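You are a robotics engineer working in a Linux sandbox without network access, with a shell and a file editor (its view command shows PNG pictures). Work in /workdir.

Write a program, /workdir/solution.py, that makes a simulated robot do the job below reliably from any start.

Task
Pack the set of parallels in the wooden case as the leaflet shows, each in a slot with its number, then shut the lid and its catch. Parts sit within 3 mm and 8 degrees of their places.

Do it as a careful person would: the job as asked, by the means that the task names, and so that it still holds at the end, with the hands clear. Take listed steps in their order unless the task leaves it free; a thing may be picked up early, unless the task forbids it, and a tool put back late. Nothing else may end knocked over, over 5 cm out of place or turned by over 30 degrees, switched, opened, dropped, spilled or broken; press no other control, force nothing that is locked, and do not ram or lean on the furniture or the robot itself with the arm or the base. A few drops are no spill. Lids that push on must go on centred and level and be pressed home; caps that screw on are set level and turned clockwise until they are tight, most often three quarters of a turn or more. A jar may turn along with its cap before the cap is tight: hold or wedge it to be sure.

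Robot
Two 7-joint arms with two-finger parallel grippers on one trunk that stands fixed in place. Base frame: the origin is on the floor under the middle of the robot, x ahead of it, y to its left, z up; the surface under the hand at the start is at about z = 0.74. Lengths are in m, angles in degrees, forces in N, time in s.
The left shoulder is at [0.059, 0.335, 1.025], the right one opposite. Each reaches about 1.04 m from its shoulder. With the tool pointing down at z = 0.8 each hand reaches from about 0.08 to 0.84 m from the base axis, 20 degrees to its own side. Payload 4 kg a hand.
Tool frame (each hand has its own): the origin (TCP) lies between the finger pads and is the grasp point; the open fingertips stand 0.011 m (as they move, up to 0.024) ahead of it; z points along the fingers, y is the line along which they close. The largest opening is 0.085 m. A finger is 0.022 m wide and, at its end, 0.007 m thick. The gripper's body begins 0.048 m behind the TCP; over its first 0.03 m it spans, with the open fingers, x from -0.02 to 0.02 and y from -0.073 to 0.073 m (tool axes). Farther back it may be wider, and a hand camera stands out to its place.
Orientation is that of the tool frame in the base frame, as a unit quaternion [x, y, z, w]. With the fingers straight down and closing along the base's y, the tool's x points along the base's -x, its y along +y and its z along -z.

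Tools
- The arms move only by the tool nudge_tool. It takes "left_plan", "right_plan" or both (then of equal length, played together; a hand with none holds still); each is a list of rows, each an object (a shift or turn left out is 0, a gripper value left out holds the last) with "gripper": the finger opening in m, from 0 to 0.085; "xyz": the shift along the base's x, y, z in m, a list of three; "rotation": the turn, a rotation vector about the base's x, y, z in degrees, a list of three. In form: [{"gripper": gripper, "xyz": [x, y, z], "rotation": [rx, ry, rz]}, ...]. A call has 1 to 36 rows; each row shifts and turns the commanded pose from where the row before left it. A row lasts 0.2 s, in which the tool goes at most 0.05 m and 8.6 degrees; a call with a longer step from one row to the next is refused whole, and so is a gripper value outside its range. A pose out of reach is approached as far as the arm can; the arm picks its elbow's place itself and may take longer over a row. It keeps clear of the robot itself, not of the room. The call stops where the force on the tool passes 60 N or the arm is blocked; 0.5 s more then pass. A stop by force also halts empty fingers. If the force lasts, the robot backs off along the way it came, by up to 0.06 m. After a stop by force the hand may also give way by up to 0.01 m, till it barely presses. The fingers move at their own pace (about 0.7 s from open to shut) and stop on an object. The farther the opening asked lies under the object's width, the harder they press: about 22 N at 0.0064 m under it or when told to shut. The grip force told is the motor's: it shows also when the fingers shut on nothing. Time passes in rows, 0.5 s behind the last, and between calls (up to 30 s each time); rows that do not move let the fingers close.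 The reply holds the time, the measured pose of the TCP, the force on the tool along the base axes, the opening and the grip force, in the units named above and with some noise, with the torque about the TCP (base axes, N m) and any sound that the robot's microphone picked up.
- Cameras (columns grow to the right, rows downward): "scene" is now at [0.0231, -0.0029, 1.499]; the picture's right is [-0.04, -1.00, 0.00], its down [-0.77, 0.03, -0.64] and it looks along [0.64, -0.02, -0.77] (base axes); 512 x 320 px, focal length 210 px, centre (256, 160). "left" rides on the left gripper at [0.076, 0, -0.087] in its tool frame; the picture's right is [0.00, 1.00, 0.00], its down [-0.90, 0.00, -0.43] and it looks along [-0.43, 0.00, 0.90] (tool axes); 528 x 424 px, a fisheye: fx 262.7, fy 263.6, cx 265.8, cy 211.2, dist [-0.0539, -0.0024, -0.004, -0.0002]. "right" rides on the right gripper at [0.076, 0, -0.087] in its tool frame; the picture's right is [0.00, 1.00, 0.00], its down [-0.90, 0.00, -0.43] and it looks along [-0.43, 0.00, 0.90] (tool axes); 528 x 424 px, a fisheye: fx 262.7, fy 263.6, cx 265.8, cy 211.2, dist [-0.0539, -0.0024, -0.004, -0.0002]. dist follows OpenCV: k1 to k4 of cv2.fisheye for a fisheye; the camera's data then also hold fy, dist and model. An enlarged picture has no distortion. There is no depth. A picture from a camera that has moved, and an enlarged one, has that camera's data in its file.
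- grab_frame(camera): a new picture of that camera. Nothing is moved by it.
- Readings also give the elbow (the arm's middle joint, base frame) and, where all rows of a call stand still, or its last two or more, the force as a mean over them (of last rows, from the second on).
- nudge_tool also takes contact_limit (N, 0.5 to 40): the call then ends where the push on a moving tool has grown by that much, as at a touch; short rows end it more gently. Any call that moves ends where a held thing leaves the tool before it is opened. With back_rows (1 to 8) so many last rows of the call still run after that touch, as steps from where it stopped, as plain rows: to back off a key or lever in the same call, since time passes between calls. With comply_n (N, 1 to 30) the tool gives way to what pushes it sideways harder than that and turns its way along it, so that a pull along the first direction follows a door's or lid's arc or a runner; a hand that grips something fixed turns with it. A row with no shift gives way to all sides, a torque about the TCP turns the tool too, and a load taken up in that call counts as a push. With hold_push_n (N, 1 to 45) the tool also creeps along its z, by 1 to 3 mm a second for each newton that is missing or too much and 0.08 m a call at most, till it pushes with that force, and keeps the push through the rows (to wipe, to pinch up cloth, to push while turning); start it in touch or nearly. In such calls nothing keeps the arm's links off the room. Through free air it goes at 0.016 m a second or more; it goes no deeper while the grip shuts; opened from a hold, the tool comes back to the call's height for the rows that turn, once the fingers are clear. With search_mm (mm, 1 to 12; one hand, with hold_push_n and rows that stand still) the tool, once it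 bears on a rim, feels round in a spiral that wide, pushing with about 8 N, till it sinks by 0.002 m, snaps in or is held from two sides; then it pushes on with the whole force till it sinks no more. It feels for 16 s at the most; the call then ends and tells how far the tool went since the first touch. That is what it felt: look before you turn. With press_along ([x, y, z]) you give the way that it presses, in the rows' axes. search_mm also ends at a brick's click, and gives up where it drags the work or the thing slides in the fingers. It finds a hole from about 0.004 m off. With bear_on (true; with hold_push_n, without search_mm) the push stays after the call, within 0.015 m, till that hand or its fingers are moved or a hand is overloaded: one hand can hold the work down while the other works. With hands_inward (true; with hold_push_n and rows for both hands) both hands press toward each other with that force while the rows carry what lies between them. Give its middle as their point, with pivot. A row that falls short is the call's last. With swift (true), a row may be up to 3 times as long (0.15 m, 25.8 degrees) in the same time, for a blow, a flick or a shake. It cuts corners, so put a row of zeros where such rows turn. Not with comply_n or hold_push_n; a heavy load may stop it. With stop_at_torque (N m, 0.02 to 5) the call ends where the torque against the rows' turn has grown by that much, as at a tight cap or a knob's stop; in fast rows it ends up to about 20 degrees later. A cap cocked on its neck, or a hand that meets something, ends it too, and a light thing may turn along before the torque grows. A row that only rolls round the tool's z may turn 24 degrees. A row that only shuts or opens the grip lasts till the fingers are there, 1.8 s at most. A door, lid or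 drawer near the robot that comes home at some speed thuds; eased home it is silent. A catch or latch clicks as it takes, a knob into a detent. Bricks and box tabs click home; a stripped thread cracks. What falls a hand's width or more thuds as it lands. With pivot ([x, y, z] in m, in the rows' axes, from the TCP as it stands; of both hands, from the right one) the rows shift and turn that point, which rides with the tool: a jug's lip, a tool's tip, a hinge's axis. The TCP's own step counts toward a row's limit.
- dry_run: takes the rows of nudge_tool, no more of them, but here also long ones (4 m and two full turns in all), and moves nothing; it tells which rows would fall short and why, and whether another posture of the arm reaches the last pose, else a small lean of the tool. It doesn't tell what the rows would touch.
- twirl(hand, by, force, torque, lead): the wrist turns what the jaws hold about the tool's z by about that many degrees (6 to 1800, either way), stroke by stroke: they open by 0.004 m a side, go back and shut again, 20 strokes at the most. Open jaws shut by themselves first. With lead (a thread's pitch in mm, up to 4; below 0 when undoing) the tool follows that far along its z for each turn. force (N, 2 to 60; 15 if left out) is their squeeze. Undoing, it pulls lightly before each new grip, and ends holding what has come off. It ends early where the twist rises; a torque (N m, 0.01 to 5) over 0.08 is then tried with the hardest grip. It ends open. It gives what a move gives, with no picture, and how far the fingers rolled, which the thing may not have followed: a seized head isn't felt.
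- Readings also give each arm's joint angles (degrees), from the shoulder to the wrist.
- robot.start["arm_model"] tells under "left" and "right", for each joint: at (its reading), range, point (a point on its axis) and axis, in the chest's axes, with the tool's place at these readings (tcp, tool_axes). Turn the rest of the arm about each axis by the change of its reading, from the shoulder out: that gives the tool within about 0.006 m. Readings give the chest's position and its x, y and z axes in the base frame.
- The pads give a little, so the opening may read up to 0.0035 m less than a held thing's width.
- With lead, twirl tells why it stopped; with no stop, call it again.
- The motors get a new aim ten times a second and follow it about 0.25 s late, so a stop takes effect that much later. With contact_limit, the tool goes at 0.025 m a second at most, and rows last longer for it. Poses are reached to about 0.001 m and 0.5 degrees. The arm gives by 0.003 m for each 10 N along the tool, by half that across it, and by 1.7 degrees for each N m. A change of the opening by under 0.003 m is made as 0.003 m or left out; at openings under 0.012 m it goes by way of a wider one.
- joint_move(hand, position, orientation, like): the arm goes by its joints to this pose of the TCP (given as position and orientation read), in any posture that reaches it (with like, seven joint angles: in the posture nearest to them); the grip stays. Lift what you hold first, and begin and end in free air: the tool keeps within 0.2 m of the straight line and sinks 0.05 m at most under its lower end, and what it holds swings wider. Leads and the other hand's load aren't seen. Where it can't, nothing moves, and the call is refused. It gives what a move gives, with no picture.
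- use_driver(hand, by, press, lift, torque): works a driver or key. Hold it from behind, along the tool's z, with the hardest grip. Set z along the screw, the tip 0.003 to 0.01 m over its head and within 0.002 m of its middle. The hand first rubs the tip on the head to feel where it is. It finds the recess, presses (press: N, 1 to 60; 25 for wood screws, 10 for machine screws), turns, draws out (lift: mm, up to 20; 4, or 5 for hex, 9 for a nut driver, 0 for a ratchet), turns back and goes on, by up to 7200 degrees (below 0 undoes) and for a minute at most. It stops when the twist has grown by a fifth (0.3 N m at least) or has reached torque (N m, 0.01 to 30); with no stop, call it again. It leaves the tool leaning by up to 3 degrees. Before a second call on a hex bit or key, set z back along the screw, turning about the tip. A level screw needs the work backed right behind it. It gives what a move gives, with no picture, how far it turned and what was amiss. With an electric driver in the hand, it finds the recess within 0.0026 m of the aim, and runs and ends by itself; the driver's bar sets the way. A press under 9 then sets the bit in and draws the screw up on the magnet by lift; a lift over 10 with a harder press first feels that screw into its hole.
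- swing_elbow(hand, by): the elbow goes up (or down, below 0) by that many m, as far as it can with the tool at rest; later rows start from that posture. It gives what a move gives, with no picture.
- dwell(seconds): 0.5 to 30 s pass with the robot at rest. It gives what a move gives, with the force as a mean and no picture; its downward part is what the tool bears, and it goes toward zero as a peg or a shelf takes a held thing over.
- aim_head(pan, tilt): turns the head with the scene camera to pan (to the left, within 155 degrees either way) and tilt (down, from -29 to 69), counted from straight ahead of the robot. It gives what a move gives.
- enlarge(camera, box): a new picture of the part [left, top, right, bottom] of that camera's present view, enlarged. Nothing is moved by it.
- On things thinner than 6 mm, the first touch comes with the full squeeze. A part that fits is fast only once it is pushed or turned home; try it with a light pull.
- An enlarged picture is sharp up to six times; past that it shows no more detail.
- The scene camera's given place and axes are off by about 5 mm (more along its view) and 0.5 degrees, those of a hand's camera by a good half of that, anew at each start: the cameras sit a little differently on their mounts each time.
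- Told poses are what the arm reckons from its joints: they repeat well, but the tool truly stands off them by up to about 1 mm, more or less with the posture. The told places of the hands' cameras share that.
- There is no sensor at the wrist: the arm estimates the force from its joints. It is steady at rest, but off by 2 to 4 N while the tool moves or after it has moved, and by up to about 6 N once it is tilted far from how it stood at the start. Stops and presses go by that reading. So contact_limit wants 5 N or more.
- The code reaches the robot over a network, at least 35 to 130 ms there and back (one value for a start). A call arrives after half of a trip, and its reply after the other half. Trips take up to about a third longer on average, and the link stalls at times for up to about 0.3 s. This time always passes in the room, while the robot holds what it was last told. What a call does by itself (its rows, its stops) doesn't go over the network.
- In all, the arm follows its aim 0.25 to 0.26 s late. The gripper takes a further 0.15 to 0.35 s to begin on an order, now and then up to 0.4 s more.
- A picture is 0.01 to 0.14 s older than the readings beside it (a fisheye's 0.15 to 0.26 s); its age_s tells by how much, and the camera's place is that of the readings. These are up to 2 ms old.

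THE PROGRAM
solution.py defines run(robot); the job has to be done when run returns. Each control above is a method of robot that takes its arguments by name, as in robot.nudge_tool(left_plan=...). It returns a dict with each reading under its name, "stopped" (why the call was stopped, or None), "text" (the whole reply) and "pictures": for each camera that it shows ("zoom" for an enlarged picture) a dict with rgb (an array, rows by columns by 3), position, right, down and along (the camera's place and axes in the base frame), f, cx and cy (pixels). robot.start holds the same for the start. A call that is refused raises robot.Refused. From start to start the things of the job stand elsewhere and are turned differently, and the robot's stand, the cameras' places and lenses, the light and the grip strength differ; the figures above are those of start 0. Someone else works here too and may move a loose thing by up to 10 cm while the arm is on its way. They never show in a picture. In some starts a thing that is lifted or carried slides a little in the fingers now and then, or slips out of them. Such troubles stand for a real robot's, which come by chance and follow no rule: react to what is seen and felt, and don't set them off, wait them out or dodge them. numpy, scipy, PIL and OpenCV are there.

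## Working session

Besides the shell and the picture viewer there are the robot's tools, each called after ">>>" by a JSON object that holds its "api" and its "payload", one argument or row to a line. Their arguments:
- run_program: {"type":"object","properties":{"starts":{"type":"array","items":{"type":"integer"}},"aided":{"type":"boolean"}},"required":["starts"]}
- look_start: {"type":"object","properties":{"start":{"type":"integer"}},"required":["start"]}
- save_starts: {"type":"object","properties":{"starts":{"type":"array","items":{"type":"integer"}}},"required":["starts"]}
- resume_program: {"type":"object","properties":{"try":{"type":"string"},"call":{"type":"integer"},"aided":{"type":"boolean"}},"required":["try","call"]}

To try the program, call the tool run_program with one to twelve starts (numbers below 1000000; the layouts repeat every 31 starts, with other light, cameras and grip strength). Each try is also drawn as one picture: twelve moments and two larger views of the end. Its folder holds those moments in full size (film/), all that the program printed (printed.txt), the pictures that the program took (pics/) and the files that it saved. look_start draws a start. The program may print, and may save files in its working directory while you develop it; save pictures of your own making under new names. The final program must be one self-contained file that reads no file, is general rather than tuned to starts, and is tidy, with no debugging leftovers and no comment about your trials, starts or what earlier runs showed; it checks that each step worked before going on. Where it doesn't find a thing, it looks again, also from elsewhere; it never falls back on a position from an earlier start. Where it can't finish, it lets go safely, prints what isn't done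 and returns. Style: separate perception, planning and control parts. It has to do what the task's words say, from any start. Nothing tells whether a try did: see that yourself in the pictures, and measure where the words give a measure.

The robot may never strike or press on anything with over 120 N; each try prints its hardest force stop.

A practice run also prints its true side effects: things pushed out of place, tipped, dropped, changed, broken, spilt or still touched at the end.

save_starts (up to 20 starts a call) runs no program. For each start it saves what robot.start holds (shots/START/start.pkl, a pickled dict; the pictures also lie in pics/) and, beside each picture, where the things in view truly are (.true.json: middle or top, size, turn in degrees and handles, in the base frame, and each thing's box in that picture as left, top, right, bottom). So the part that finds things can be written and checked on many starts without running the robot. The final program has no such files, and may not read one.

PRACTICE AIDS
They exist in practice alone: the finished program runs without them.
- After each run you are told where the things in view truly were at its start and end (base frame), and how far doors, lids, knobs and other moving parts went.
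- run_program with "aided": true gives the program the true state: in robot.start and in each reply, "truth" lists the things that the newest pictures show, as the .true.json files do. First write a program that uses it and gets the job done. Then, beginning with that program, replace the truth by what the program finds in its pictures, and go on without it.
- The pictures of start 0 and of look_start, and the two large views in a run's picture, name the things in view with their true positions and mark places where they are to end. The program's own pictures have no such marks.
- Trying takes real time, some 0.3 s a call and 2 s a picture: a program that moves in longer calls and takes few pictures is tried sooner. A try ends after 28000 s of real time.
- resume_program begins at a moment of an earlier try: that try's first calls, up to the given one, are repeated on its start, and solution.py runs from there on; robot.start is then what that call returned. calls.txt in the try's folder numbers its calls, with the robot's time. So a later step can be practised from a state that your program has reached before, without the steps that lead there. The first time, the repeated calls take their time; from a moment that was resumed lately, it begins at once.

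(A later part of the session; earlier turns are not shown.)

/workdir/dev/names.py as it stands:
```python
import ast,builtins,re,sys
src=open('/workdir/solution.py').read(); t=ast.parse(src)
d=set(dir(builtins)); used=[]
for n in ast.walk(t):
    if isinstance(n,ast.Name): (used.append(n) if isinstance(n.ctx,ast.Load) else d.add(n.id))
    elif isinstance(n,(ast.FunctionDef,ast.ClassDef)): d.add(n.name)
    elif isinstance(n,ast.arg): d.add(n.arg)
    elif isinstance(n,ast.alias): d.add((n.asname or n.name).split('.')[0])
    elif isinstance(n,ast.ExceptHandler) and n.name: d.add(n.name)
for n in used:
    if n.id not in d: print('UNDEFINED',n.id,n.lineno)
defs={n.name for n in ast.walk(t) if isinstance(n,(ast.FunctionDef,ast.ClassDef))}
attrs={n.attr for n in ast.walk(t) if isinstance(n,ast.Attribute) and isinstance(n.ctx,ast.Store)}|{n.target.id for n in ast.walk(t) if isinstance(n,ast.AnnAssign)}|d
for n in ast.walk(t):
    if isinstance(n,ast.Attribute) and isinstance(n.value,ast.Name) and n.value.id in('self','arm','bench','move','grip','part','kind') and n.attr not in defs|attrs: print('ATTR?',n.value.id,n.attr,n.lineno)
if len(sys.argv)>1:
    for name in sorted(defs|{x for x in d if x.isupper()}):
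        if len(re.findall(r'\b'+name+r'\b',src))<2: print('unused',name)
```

View /workdir/pics/a.png

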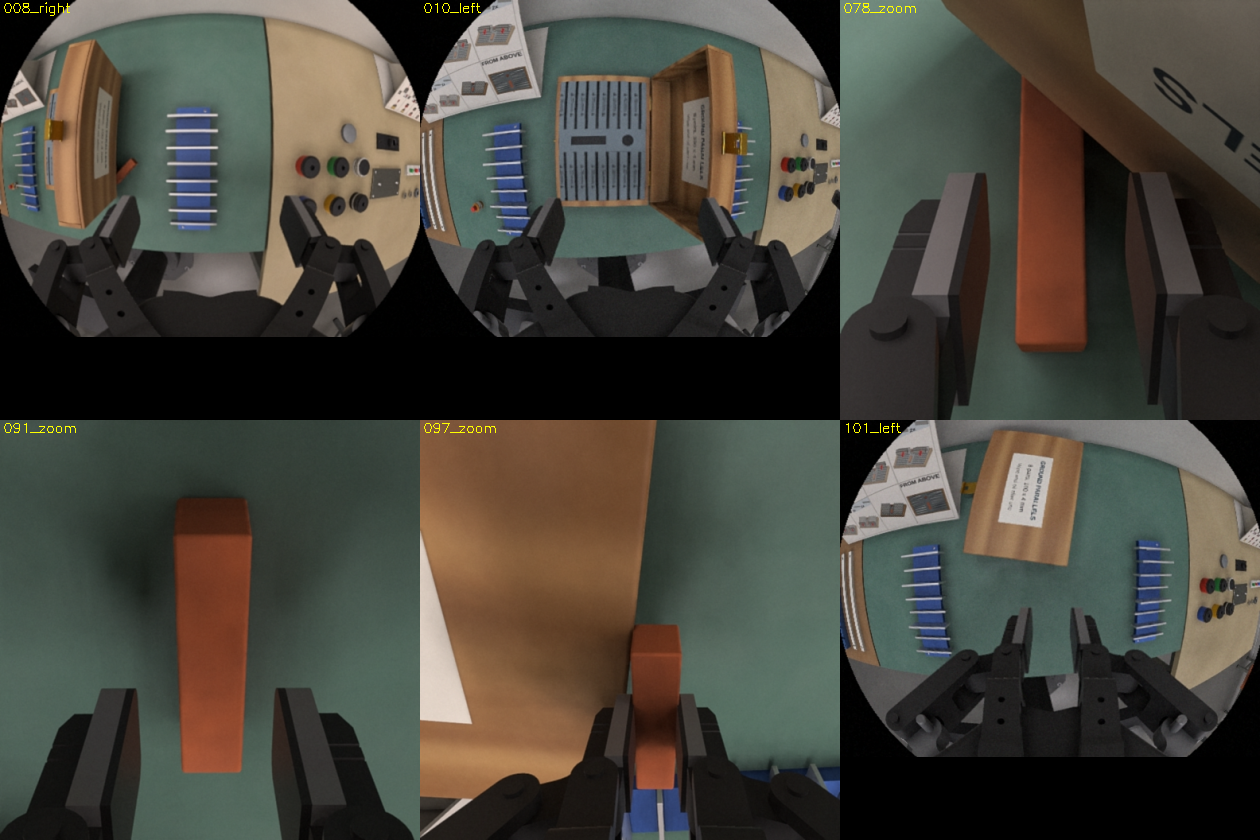

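```bash
cd /workdir; ls; wc -l src/*; cat dev/build.sh; cat dev/final.py
```

```text
__pycache__
dev
final
old_src_016
old_src_019b
old_src_020
old_src_026
pics
runs
shots
solution.py
src
start0
   246 src/00_head.py
   313 src/10_see.py
   412 src/12_see_parts.py
   276 src/20_plan.py
   498 src/22_plan_moves.py
   105 src/24_plan_case.py
   172 src/30_arm.py
   197 src/40_survey.py
   228 src/50_pack.py
   127 src/60_close.py
  2574 total
#!/bin/bash
# build.sh [extra files...]: joins src/*.py (+ extras) into solution.py
cd /workdir; cat src/*.py "$@" > solution.py; python3 -m py_compile solution.py && wc -l solution.py
python3 dev/names.py
# final.py: joins src/*.py without the log(...) statements into final/solution.py and checks it
import ast,glob,os,re,sys
src=''.join(open(f).read() for f in sorted(glob.glob('/workdir/src/*.py')))
t=ast.parse(src); drop=set()
for n in ast.walk(t):
    if isinstance(n,ast.Expr) and isinstance(n.value,ast.Call) and getattr(n.value.func,'id',None)=='log':
        drop|=set(range(n.lineno,n.end_lineno+1))
out='\n'.join(l for i,l in enumerate(src.split('\n'),1) if i not in drop).rstrip('\n')+'\n'
os.makedirs('/workdir/final',exist_ok=True); open('/workdir/final/solution.py','w').write(out)
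t=ast.parse(out); L=out.split('\n'); print(len(L),'lines')
LIMIT=int(sys.argv[1]) if len(sys.argv)>1 else 110
for i,l in enumerate(L,1):
    if len(l)>LIMIT: print('LONG',i,len(l),l.strip()[:60])
    if l!=l.rstrip(): print('TRAIL',i)
if re.search(r'\blog\(|\bshow\(',re.sub(r'np\.log\(','',out)): print('LOG LEFT')
for f in ast.walk(t):
    if isinstance(f,ast.FunctionDef):
        st={n.id for n in ast.walk(f) if isinstance(n,ast.Name) and isinstance(n.ctx,ast.Store)}|{a.arg for a in f.args.args}
        ld={n.id for n in ast.walk(f) if isinstance(n,ast.Name) and isinstance(n.ctx,ast.Load)}
        if st-ld-{'_','self'}: print('UNUSED',f.name,st-ld-{'_','self'})
names={n.name for n in ast.walk(t) if isinstance(n,(ast.FunctionDef,ast.ClassDef))}|{n.id for s in t.body if isinstance(s,ast.Assign) for n in ast.walk(s) if isinstance(n,ast.Name) and isinstance(n.ctx,ast.Store)}|{(a.asname or a.name) for n in t.body if isinstance(n,(ast.Import,ast.ImportFrom)) for a in n.names}
for name in sorted(names):
    if len(re.findall(r'\b'+name+r'\b',out))<2: print('unused',name)
```

```bash
cd /workdir; cat src/00_head* src/10_see*
```

```text
"""Packs a set of parallels into its wooden case, then shuts the lid and its catch.

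The order is the leaflet's: oilstone and oil bottle, then the parallels from the tallest
pair (at the hinge) to the lowest, then the lid, then the catch.

The file has four parts: what is known of the things, perception, planning and control.
Lengths are in metres and angles in radians, but for the rows sent to the robot.
"""
import itertools
from contextlib import contextmanager
from dataclasses import dataclass, field, replace
from functools import cache, cached_property, partial

import cv2
import numpy as np
from numpy.lib.stride_tricks import sliding_window_view
from scipy.ndimage import uniform_filter
from scipy.optimize import least_squares, linear_sum_assignment
from scipy.sparse import csr_array
from scipy.sparse.csgraph import dijkstra
from scipy.spatial.transform import Rotation

MM = 0.001
DEG = np.pi / 180
UP = np.array([0.0, 0.0, 1.0])


class Trouble(Exception):
    """A step did not work."""


class Lost(Trouble):
    """A part is no longer where it was known to be."""

    def __init__(self, kind, point, how):
        super().__init__(f'the {kind.name} {how}')
        self.kind, self.point = kind, point


# ======================================================================================
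# The things and the robot
# ======================================================================================
TABLE_Z = 0.74

# The case's frame: origin in the middle of the insert's top, x along the slots, y to the hinge.
CASE_HALF, INSERT_HALF = np.array([137.3, 97.3]) * MM, np.array([124.6, 89.7]) * MM
CASE_HEIGHT = 28 * MM
INSERT_Z = TABLE_Z + CASE_HEIGHT
RECESS_DEPTH = 8 * MM
SLOT_X, SLOT_PITCH, SLOT_LENGTH, SLOT_WIDTH = 73.9 * MM, 22 * MM, 101.5 * MM, 4.8 * MM
SLOT_LEAN = 7 * DEG                                     # how far a parallel can lean in its slot
SIZES = (46, 42, 38, 34, 30, 26, 22, 18)                # the slots' numbers, from the hinge on
SLOT_Y = {size: (3.5 - row) * SLOT_PITCH for row, size in enumerate(SIZES)}
POCKET_Y, POCKET_SIZE = -27.9 * MM, (17.7 * MM, 72.2 * MM)
HOLE_Y, HOLE_RADIUS = 52 * MM, 11.8 * MM
ARROW_SIZE = (6.4 * MM, 7.0 * MM)                       # the triangles beside each number
ARROWS = np.array([[side * SLOT_X + end * 21 * MM, y - 9 * MM, 0.0]
                   for side in (-1, 1) for end in (-1, 1) for y in SLOT_Y.values()])
HINGE = np.array([0.0, 99.0, 0.3]) * MM
LID_OPEN, LID_LENGTH, LID_DEPTH, LID_WALL = 100 * DEG, 196.5 * MM, 48 * MM, 7.5 * MM
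HASP_PIVOT = np.array([198.7, 18.0]) * MM               # along the lid, and up from its rim
HASP_LENGTH, HASP_WIDTH = 38 * MM, 26 * MM
HASP_OPEN, HASP_STOP = 80 * DEG, 100 * DEG

RACK_SIZE, RACK_FLOOR_Z = np.array([264.0, 70.0, 15.0]) * MM, TABLE_Z + 7 * MM
FLOORS = np.array([TABLE_Z, RACK_FLOOR_Z, TABLE_Z + RACK_SIZE[2], INSERT_Z - RECESS_DEPTH, INSERT_Z])
LEAFLET_HEIGHT, LEAFLET_LEAN = 0.305, 30 * DEG
CAP_HEIGHT, BOTTLE_SHOULDER = 15 * MM, 19 * MM          # both down from the oil bottle's top

UPPER_ARM, FOREARM, WRIST_TO_TCP = 0.4208, 0.3143, 0.3095
FINGER_WIDTH, FULL_OPENING = 22 * MM, 85 * MM
CAMERA_PLACE = np.array([0.0763, 0.0, -0.0866])         # in the tool's frame
CAMERA_AXES = np.array([[0.0, -0.9026, -0.4305], [1.0, 0.0, 0.0], [0.0, -0.4305, 0.9026]])


def unit(v):
    return v / np.linalg.norm(v, axis=-1, keepdims=True)


def wrap(angle, period=2 * np.pi):
    return (angle + period / 2) % period - period / 2


def turn(vector):
    """The rotation matrix of a rotation vector, or of several."""
    return Rotation.from_rotvec(vector).as_matrix()


def azimuth(v):
    return np.arctan2(v[..., 1], v[..., 0])


def heading(angle):
    return np.array([np.cos(angle), np.sin(angle), 0.0])


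def upturn(way):
    """The least turn, as a rotation vector, that makes a direction point up."""
    return np.cross(way, UP) / np.sinc(np.arccos(np.clip(way[2], -1, 1)) / np.pi)


@dataclass
class Frame:
    """A rigid frame: its origin, and its axes as columns."""
    p: np.ndarray
    R: np.ndarray = field(default_factory=lambda: np.eye(3))

    @staticmethod
    def level(x, y, z, yaw=0.0):
        return Frame(np.array([x, y, z], float), turn(yaw * UP))

    @property
    def yaw(self):
        return azimuth(self.R[:, 0])

    def __call__(self, points):
        return self.p + np.asarray(points) @ self.R.T

    def local(self, points):
        return (np.asarray(points) - self.p) @ self.R

    def __matmul__(self, other):
        return Frame(self(other.p), self.R @ other.R)

    def inverse(self):
        return Frame(-self.p @ self.R, self.R.T)

    def shifted(self, by):
        return Frame(self.p + by, self.R)

    def turned(self, vector, about):
        spin = turn(vector)
        return Frame(about + spin @ (self.p - about), spin @ self.R)


@dataclass
class Box:
    frame: Frame
    half: np.ndarray

    @staticmethod
    def spanning(frame, low, high):
        low, high = np.array(low, float), np.array(high, float)
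        return Box(frame @ Frame((low + high) / 2), (high - low) / 2)

    def grown(self, by):
        return Box(self.frame, self.half + by)

    def distance(self, points):
        d = np.abs(self.frame.local(points)) - self.half
        return np.linalg.norm(np.maximum(d, 0), axis=-1) + np.minimum(d.max(axis=-1), 0)

    def entry(self, eye, ways):
        """At what multiple of each way a sight line from the eye enters the box; infinite if never."""
        start, ways = self.frame.local(eye), ways @ self.frame.R + 1e-12
        near, far = (-start - np.sign(ways) * self.half) / ways, (np.sign(ways) * self.half - start) / ways
        near, far = np.maximum(near.max(axis=-1), 0), far.min(axis=-1)
        return np.where(near < far, near, np.inf)

    def hides(self, eye, points):
        return self.entry(eye, points - eye) < 1

    def points(self, step=np.inf):
        """Its corners, or points all through it."""
        ticks = [np.linspace(-h, h, int(2 * h / step) + 2) for h in self.half]
        return self.frame(np.array(list(itertools.product(*ticks))))


@dataclass(frozen=True)
class Kind:
    """A kind of part. Its frame has the origin in the middle of its top, and x along it."""
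    name: str
    size: tuple             # length, width and height
    top: tuple              # length and width of the top face
    seats: tuple            # x, y and turn of its places in the case
    colours: tuple
    bevel: float = 0.0      # how far inside its true edges it seems to end
    is_round: bool = False

    @property
    def height(self):
        return self.size[2]

    def box(self, frame):
        return Box(frame @ Frame(-self.height / 2 * UP), np.array(self.size) / 2)

    def seat(self, k):
        x, y, yaw = self.seats[k]
        return Frame.level(x, y, self.height - RECESS_DEPTH, yaw)


STONE = Kind('oilstone', (70 * MM, 16 * MM, 20 * MM), (70 * MM, 16 * MM),
             ((0, POCKET_Y, np.pi / 2),), ('stone',), 0.35 * MM)
BOTTLE = Kind('oil bottle', (22 * MM, 22 * MM, 44 * MM), (12.4 * MM, 12.4 * MM),
              ((0, HOLE_Y, 0),), ('cap', 'oil'), is_round=True)
PARALLELS = {size: Kind(f'{size} mm parallel', (100 * MM, 4 * MM, size * MM), (100 * MM, 4 * MM),
                        ((-SLOT_X, y, 0), (SLOT_X, y, 0)), ('steel',), 0.15 * MM)
             for size, y in SLOT_Y.items()}
ALL_KINDS = (STONE, BOTTLE, *PARALLELS.values())

# How much redder and bluer than the green bench top things are, as logarithms.
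HUES = {'bench': (0.0, 0.0), 'insert': (0.12, 0.13), 'steel': (0.24, 0.08), 'rack': (-0.05, 0.5),
        'wood': (0.48, -0.25), 'stone': (0.85, -0.28), 'cap': (0.8, 0.03), 'oil': (0.68, -0.58)}


@dataclass(eq=False)
class Part:
    kind: Kind
    frame: Frame
    seat: int = None        # which of its kind's seats it is packed in
    astray: bool = False    # whether it had to be searched for

    def box(self):
        return self.kind.box(self.frame)


def case_box(case):
    return Box.spanning(case, np.r_[-CASE_HALF, -CASE_HEIGHT], np.r_[CASE_HALF, 0])


def lid_frame(case, angle):
    """The lid opened by `angle`: origin on the hinge, axes like the case's when it is shut."""
    return case @ Frame(HINGE, turn([-angle, 0.0, 0.0]))


def hasp_frame(case, lid, angle):
    """The hasp raised by `angle` from the lid's front: origin on its pivot, -y along it."""
    pivot = np.array([0.0, -HASP_PIVOT[0], HASP_PIVOT[1]])
    return lid_frame(case, lid) @ Frame(pivot, turn([np.pi / 2 - angle, 0.0, 0.0]))


def tip_reach(opening):
    """How far the fingertips stand ahead of the TCP; they swing back as the fingers open."""
    link, out = 57.2 * MM, opening / 2 - 5 * MM
    return 24 * MM - 0.93 * (link - np.sqrt(link ** 2 - out ** 2))


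def finger_boxes(tool, opening):
    """The two fingers, the links behind them and the palm."""
    gap, tip = opening / 2 / MM + 0.3, tip_reach(opening) / MM
    spans = np.array([[[-12, gap, tip - 40], [12, gap + 14, tip + 1]],
                      [[-20, gap, -80], [20, gap + 40, tip - 40]],
                      [[-20, 0, -80], [20, 40, -50]]]) * MM
    return [Box.spanning(tool @ Frame.level(0, 0, 0, side), *span) for side in (0, np.pi) for span in spans]


# ======================================================================================
# Perception
# ======================================================================================
def hues(rgb):
    """How red and how blue colours are against their green."""
    rgb = np.log(np.asarray(rgb, np.float32) + 12)
    return rgb[..., [0, 2]] - rgb[..., 1:2]


def bench_tint(view):
    """The hue of the green bench top in a camera; all other hues are told from it.

    Of the hues that are common where the bench is, it is the least red and blue.
    """
    points = Patch(Frame.level(0.65, 0.0, TABLE_Z), (0.25, 0.45), 4 * MM).points
    rgb = view.colours(points)
    hue, ticks = hues(rgb[view.shows(points) & (rgb.max(axis=-1) > 45)]), np.arange(-0.9, 0.9, 0.02)
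    counts = cv2.GaussianBlur(np.histogram2d(*hue.T, bins=ticks)[0], (0, 0), 1.5)
    common = ticks[np.argwhere(counts > 0.15 * counts.max())] + 0.01
    tint = common[np.argmin(common @ [2, 1])]
    for _ in range(6):
        tint = np.median(hue[np.linalg.norm(hue - tint, axis=1) < 0.07], axis=0)
    return tint


class View:
    """One picture with its camera, which sits off its told place by the frame `mount`."""

    def __init__(self, picture, mount=None, tint=None, fingers=()):
        self.rgb = picture['rgb']
        axes = np.array([picture['right'], picture['down'], picture['along']]).T
        self.told = Frame(np.array(picture['position']), Rotation.from_matrix(axes).as_matrix())
        self.camera = self.told if mount is None else self.told @ mount
        self.focal = np.array([picture['f'], picture.get('fy', picture['f'])])
        self.centre = np.array([picture['cx'], picture['cy']]) - 0.5
        self.lens = picture['dist'] if picture.get('model') == 'fisheye' else None
        self.tint, self.fingers = tint, list(fingers)

    def pixels(self, seen):
        """The pixels of points given in the camera's frame."""
        if self.lens is None:
            return self.centre + self.focal * seen[..., :2] / np.maximum(seen[..., 2:], 1e-4)
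        off = np.linalg.norm(seen[..., :2], axis=-1, keepdims=True) + 1e-9
        angle = np.minimum(np.arctan2(off, seen[..., 2:]), 1.4)
        bent = angle * np.polyval(np.r_[self.lens[::-1], 1.0], angle ** 2)
        return self.centre + self.focal * bent * seen[..., :2] / off

    def project(self, points):
        return self.pixels(self.camera.local(points))

    def at_height(self, points, z):
        """Where the sight lines to the points pass at a height."""
        sight = points - self.camera.p
        return self.camera.p + sight * (z - self.camera.p[2]) / sight[..., 2:]

    def shows(self, points, screens=(), border=2):
        """Whether points lie in the picture, hidden neither by the fingers nor by the screens."""
        pixels, size = self.project(points), np.array(self.rgb.shape[1::-1])
        shown = np.all((pixels > border) & (pixels < size - 1 - border), axis=-1)
        for box in self.fingers + list(screens):
            shown &= ~box.hides(self.camera.p, points)
        return shown

    def sample(self, image, points):
        """An image of this view at a two-dimensional array of points; zero outside it."""
        return cv2.remap(image, self.project(points).astype(np.float32), None, cv2.INTER_LINEAR)

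    def colours(self, points):
        return self.sample(self.rgb.astype(np.float32), points)

    @cached_property
    def nearest_hues(self):
        rgb = cv2.GaussianBlur(self.rgb.astype(np.float32), (0, 0), 1.0)
        misses = np.linalg.norm(hues(rgb)[:, :, None] - self.tint - list(HUES.values()), axis=-1)
        return np.where(rgb.max(axis=-1) > 35, misses.argmin(axis=-1), -1)

    def mask(self, colours):
        """An image that is 1 where the picture has one of the named colours."""
        return np.float32(np.isin(self.nearest_hues, [list(HUES).index(name) for name in colours]))

    @cached_property
    def slopes(self):
        """The products xx, xy and yy of how the colours change along x and y of the picture."""
        rgb = cv2.GaussianBlur(np.log(self.rgb.astype(np.float32) + 25), (0, 0), 1.1)
        y, x = np.gradient(rgb, axis=(0, 1))
        return np.dstack([(a * b).mean(axis=-1) for a, b in ((x, x), (x, y), (y, y))])

    def edges(self, points, along):
        """How clearly, from 0 to 1, an edge runs through the points in the given directions."""
        u, v = np.moveaxis(unit(self.project(points + MM * along) - self.project(points) + 1e-9), -1, 0)
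        xx, xy, yy = np.moveaxis(self.sample(self.slopes, points), -1, 0)
        astray = np.clip(u * u * xx + 2 * u * v * xy + v * v * yy, 0, xx + yy)
        slope = np.maximum(np.sqrt(xx + yy - astray) - np.sqrt(astray), 0)
        return slope / (slope + 0.06)

    @cached_property
    def lines(self):
        """The long straight lines in an enlarged picture, each as the rays to its two ends."""
        finder, rgb = cv2.createLineSegmentDetector(cv2.LSD_REFINE_STD, 0.6), self.rgb.astype(np.float32)
        images = [90 * (brightness(rgb) - 2.7), 100 * (hues(cv2.blur(rgb, (3, 3)))[..., 0] + 1)]
        found = [finder.detect(np.clip(image, 0, 255).astype(np.uint8))[0] for image in images]
        ends = np.vstack([np.zeros((0, 1, 4))] + [f for f in found if f is not None]).reshape(-1, 2, 2)
        ends = ends[np.argsort(-np.linalg.norm(ends[:, 0] - ends[:, 1], axis=1))[:110]]
        return np.dstack([(ends - self.centre) / self.focal, np.ones(ends.shape[:2])]) @ self.camera.R.T


class Patch:
    """A rectangle in a frame's xy plane, as a grid on which pictures are laid flat."""

    def __init__(self, frame, half, step):
        self.frame, self.step = frame, step
        self.count = np.round(np.array(half) / step).astype(int)
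        x, y = np.meshgrid(*[np.arange(-n, n + 1) * step for n in self.count])
        self.xy = np.stack([x, y], axis=-1)
        self.points = frame(np.stack([x, y, 0 * x], axis=-1))

    def point(self, column, row):
        return self.frame(np.r_[(np.array([column, row]) - self.count) * self.step, 0.0])


def brightness(rgb):
    return np.log(rgb.mean(axis=-1) + 12.0).astype(np.float32)


def peak(scores):
    """The height of a score map's peak, and its column and row to a fraction of a cell."""
    row, column = np.unravel_index(np.argmax(scores), scores.shape)
    place = []
    for line, k in ((scores[row], column), (scores[:, column], row)):
        inner = 0 < k < len(line) - 1
        bend = 2 * line[k] - line[k - 1] - line[k + 1] if inner else 0.0
        place.append(k + (0.5 * (line[k + 1] - line[k - 1]) / bend if bend > 0 else 0.0))
    return scores[row, column], place


def spread(mask, cells):
    return cv2.dilate(mask.astype(np.uint8), np.ones((2 * cells + 1,) * 2, np.uint8)) > 0


# ---- fitting outlines -----------------------------------------------------------------
# An outline is an array of [point, direction of the edge there], in a thing's own frame.
def trace(lines, count):
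    """The outline along some straight lines, each given by its two ends."""
    start, end = np.array(lines, float).swapaxes(0, 1)
    along = unit(end - start)
    points = np.linspace(start + MM * along, end - MM * along, count, axis=1)
    return np.stack(np.broadcast_arrays(points, along[:, None]), axis=2).reshape(-1, 2, 3)


def sides(corners):
    return list(zip(corners, np.roll(corners, 1, axis=0)))


def rectangle(x, y):
    return np.array([[x, y, 0], [-x, y, 0], [-x, -y, 0], [x, -y, 0]])


def climb(score, size):
    """The best of a few numbers between -3 and 3, by differential evolution from zero."""
    random = np.random.default_rng(0)
    xs = np.clip(random.normal(0, 1.3, (1500, size)), -3, 3) * (random.random((1500, size)) < 0.6)
    scores = score(xs)
    for step in 0.4 * 0.78 ** np.arange(18):
        best = np.argsort(-scores)[:40]
        a, b, c = xs[random.choice(best, (3, 350))]
        young = np.where(random.random(a.shape) < 0.7, a, b) + random.random((350, 1)) ** 2 * (b - c)
        young = np.clip(young + random.normal(0, step, a.shape) * (random.random(a.shape) < 0.5), -3, 3)
        xs, scores = np.vstack([xs[best], young]), np.r_[scores[best], score(young)]
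    return xs[np.argmax(scores)]


def fit_outline(views, outlines, frame, freedom, screens=()):
    """The frame near the given one that lays the outlines on the pictures' edges.

    `freedom` says how far it is likely off: three shifts and three turns in its own axes.
    Also returned is how clearly each point of the outlines then shows.
    """
    outlines = [o[view.shows(frame(o[:, 0]), screens)] for view, o in zip(views, outlines)]
    if min(len(o) for o in outlines) < 8:
        return frame, np.zeros(1)

    def support(xs):
        origins = frame(xs[:, None, :3] * freedom[:3])
        axes = (frame.R @ turn(xs[:, 3:] * freedom[3:])).transpose(0, 2, 1)
        return np.hstack([view.edges(origins + o[:, 0] @ axes, o[:, 1] @ axes)
                          for view, o in zip(views, outlines)])

    x = climb(lambda xs: support(xs).mean(axis=1) - 0.015 * np.log1p(xs ** 2).sum(axis=1), 6)
    fitted = frame @ Frame(x[:3] * freedom[:3], turn(x[3:] * freedom[3:]))
    log(fit=(outlines, fitted, support(x[None])[0]))
    return fitted, support(x[None])[0]


def leeway(x, y, z, roll, pitch, yaw):
    """A freedom for a fit, from millimetres and degrees."""
    return np.array([x * MM, y * MM, z * MM, roll * DEG, pitch * DEG, yaw * DEG])


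# ---- the case -------------------------------------------------------------------------
def case_patterns(step):
    """The open case from above: the shades of its insert, and where it is of wood."""
    fine = Patch(Frame(np.zeros(3)), (CASE_HALF + 10 * MM) // step * step, step / 4)
    x, y = np.abs(fine.xy[..., 0]), fine.xy[..., 1]
    shade = np.ones(x.shape, np.float32)
    for slot_y in SLOT_Y.values():
        shade[(np.abs(x - SLOT_X) < 24 * MM) & (np.abs(y - slot_y + 8.3 * MM) < 2.8 * MM)] = 0.8
        shade[(np.abs(x - SLOT_X) < SLOT_LENGTH / 2) & (np.abs(y - slot_y) < SLOT_WIDTH / 2)] = 0
    shade[(x < POCKET_SIZE[0] / 2) & (np.abs(y - POCKET_Y) < POCKET_SIZE[1] / 2)] = 0
    shade[np.hypot(x, y - HOLE_Y) < HOLE_RADIUS] = 0
    wood = (x < CASE_HALF[0]) & (y > -CASE_HALF[1]) & (np.abs(fine.xy) > INSERT_HALF).any(axis=-1)
    return [cv2.GaussianBlur(np.float32(pattern), (0, 0), 2.5)[::4, ::4] for pattern in (shade, wood)]


def match_case(view, around, half, yaws, step):
    """The best place for the open case near a frame, and how well it fits (up to 1)."""
    shade, wood = case_patterns(step)
    inner = (slice(int(20 * MM / step), -int(20 * MM / step)),) * 2
    patch = Patch(around, (half, half), step)
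    rgb = view.colours(patch.points)
    light, warmth = brightness(rgb), np.log((rgb[..., 0] + 12) / (rgb[..., 2] + 12))
    flat = np.dstack([np.clip(light - cv2.GaussianBlur(light, (0, 0), 20 * MM / step), -0.6, 0.3),
                      np.clip(warmth - view.tint[0] + view.tint[1], 0.4, 0.8)]).astype(np.float32)
    noise = np.random.default_rng(0).normal(0, 0.01, flat.shape).astype(np.float32)
    middle, best = tuple(patch.count.astype(float)), (-1.0, None)
    for yaw in yaws:
        turned = noise + cv2.warpAffine(flat, cv2.getRotationMatrix2D(middle, yaw / DEG, 1),
                                        light.shape, borderValue=(0.0, 0.4))
        score, place = peak(cv2.matchTemplate(turned[inner][..., 0], shade[inner], cv2.TM_CCOEFF_NORMED)
                            + cv2.matchTemplate(turned[..., 1], wood, cv2.TM_CCOEFF_NORMED))
        if score / 2 > best[0]:
            shift = (np.array(place) + np.array(wood.shape[::-1]) // 2 - patch.count) * step
            best = score / 2, around @ Frame.level(0, 0, 0, yaw) @ Frame(np.r_[shift, 0.0])
    return best


def find_case(view):
    """The open case anywhere on the bench, or None."""
    bench = Frame.level(0.65, 0.0, INSERT_Z)
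    _, rough = match_case(view, bench, 0.47, np.arange(0, 360, 3) * DEG, 3 * MM)
    yaws = [side + k * DEG for side in (0, np.pi) for k in range(-3, 4)]
    score, case = match_case(view, rough, 0.2, yaws, 1.5 * MM)
    return case if score > 0.4 else None


def case_outline():
    """The printed triangles, with two points on each side, and the border of the insert."""
    width, height = ARROW_SIZE
    arrow = np.array([[-width / 2, -height / 3, 0], [width / 2, -height / 3, 0], [0, 2 * height / 3, 0]])
    return np.vstack([trace(sides(place + arrow), 5).reshape(3, 5, 2, 3)[:, 1::2].reshape(-1, 2, 3)
                      for place in ARROWS] + [trace(sides(rectangle(*INSERT_HALF)), 20)])


def refine_case(view, case, near, screens, calibrated=True):
    """The case's frame to a few tenths of a millimetre around a point of it, or None."""
    about = Frame(case.local(near) * [1, 1, 0])
    outline = case_outline() - [about.p, np.zeros(3)]
    level = Frame(np.r_[case.p[:2], INSERT_Z], case.R)
    freedom = leeway(2, 2, 0.4, 0, 0, 0.6) if calibrated else leeway(2, 2, 3, 0.3, 0.3, 0.6)
    fitted, support = fit_outline([view], [outline], level @ about, freedom, screens)
    return fitted @ about.inverse() if np.sum(support > 0.3) >= max(20, 0.75 * len(support)) else None


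def refine_shut_case(view, case):
    """The case's frame by the top of its shut lid, or None if the lid is not seen to be shut."""
    outline = trace(sides(rectangle(*CASE_HALF) + LID_DEPTH * UP), 30)
    fitted, support = fit_outline([view], [outline], case, leeway(3, 3, 0.5, 0, 0, 1))
    log('  shut', show(case.inverse() @ fitted), len(support), np.mean(support > 0.3))
    return fitted if np.sum(support > 0.3) >= max(30, 0.7 * len(support)) else None


def find_arrows(view, case, search):
    """Which of the insert's printed triangles show near their places, and at which pixels."""
    step, (width, height) = 0.2 * MM, ARROW_SIZE
    fine = Patch(Frame(np.zeros(3)), (4.6 * MM, 4.8 * MM), step / 4)
    rise = fine.xy[..., 1] / height + 1 / 3 + 0.1
    inside = (rise > 0) & (np.abs(fine.xy[..., 0]) < width / 2 * (1 - rise))
    pattern = cv2.GaussianBlur(np.float32(~inside), (0, 0), 6)[::4, ::4]
    mask = np.float32(spread(inside, 16) & (rise < 0.95))[::4, ::4]
    lift = np.array([0.0, 0.1 * height, 0.0])
    found, pixels = [], []
    for k in np.flatnonzero(view.shows(case(ARROWS), border=12)):
        patch = Patch(case @ Frame(ARROWS[k] + lift), fine.count * fine.step + search, step)
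        flat = view.colours(patch.points).mean(axis=-1)
        scores = cv2.matchTemplate(flat, pattern, cv2.TM_CCOEFF_NORMED, mask=mask)
        score, place = peak(np.nan_to_num(scores, nan=0.0, posinf=0.0, neginf=0.0))
        if score > 0.82 and 0 < min(place) and max(place) < len(scores) - 1:
            middle = patch.point(*(place + np.array(pattern.shape[::-1]) // 2))
            found.append(k)
            pixels.append(view.project(middle - case.R @ lift))
    return np.array(found, int), np.array(pixels).reshape(-1, 2)


def fit_mount(views, cases):
    """How a hand's camera sits off its told place, from views of the case at several turns."""
    arrows = [find_arrows(view, case, 1.5 * MM) for view, case in zip(views, cases)]
    doubt = np.concatenate([[3 * MM] * 3, [0.3 * DEG] * 3, [0.1] * 3,
                            np.tile([0.5 * MM] * 3 + [0.08 * DEG] * 3, len(views))])

    def frames(x):
        x = x * doubt
        case = Frame.level(*cases[0].p[:2] + x[6:8], INSERT_Z, cases[0].yaw + x[8])
        strays = [Frame(stray[:3], turn(stray[3:])) for stray in x[9:].reshape(-1, 6)]
        return Frame(x[:3], turn(x[3:6])), case, strays

    def misses(x):
        mount, case, strays = frames(x)
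        seen = [view.pixels((view.told @ stray @ mount).local(case(ARROWS[found]))) - pixels
                for view, stray, (found, pixels) in zip(views, strays, arrows)]
        return np.r_[np.concatenate(seen).ravel() / 0.3, x]

    return frames(least_squares(misses, np.zeros(len(doubt))).x)[:2]
```

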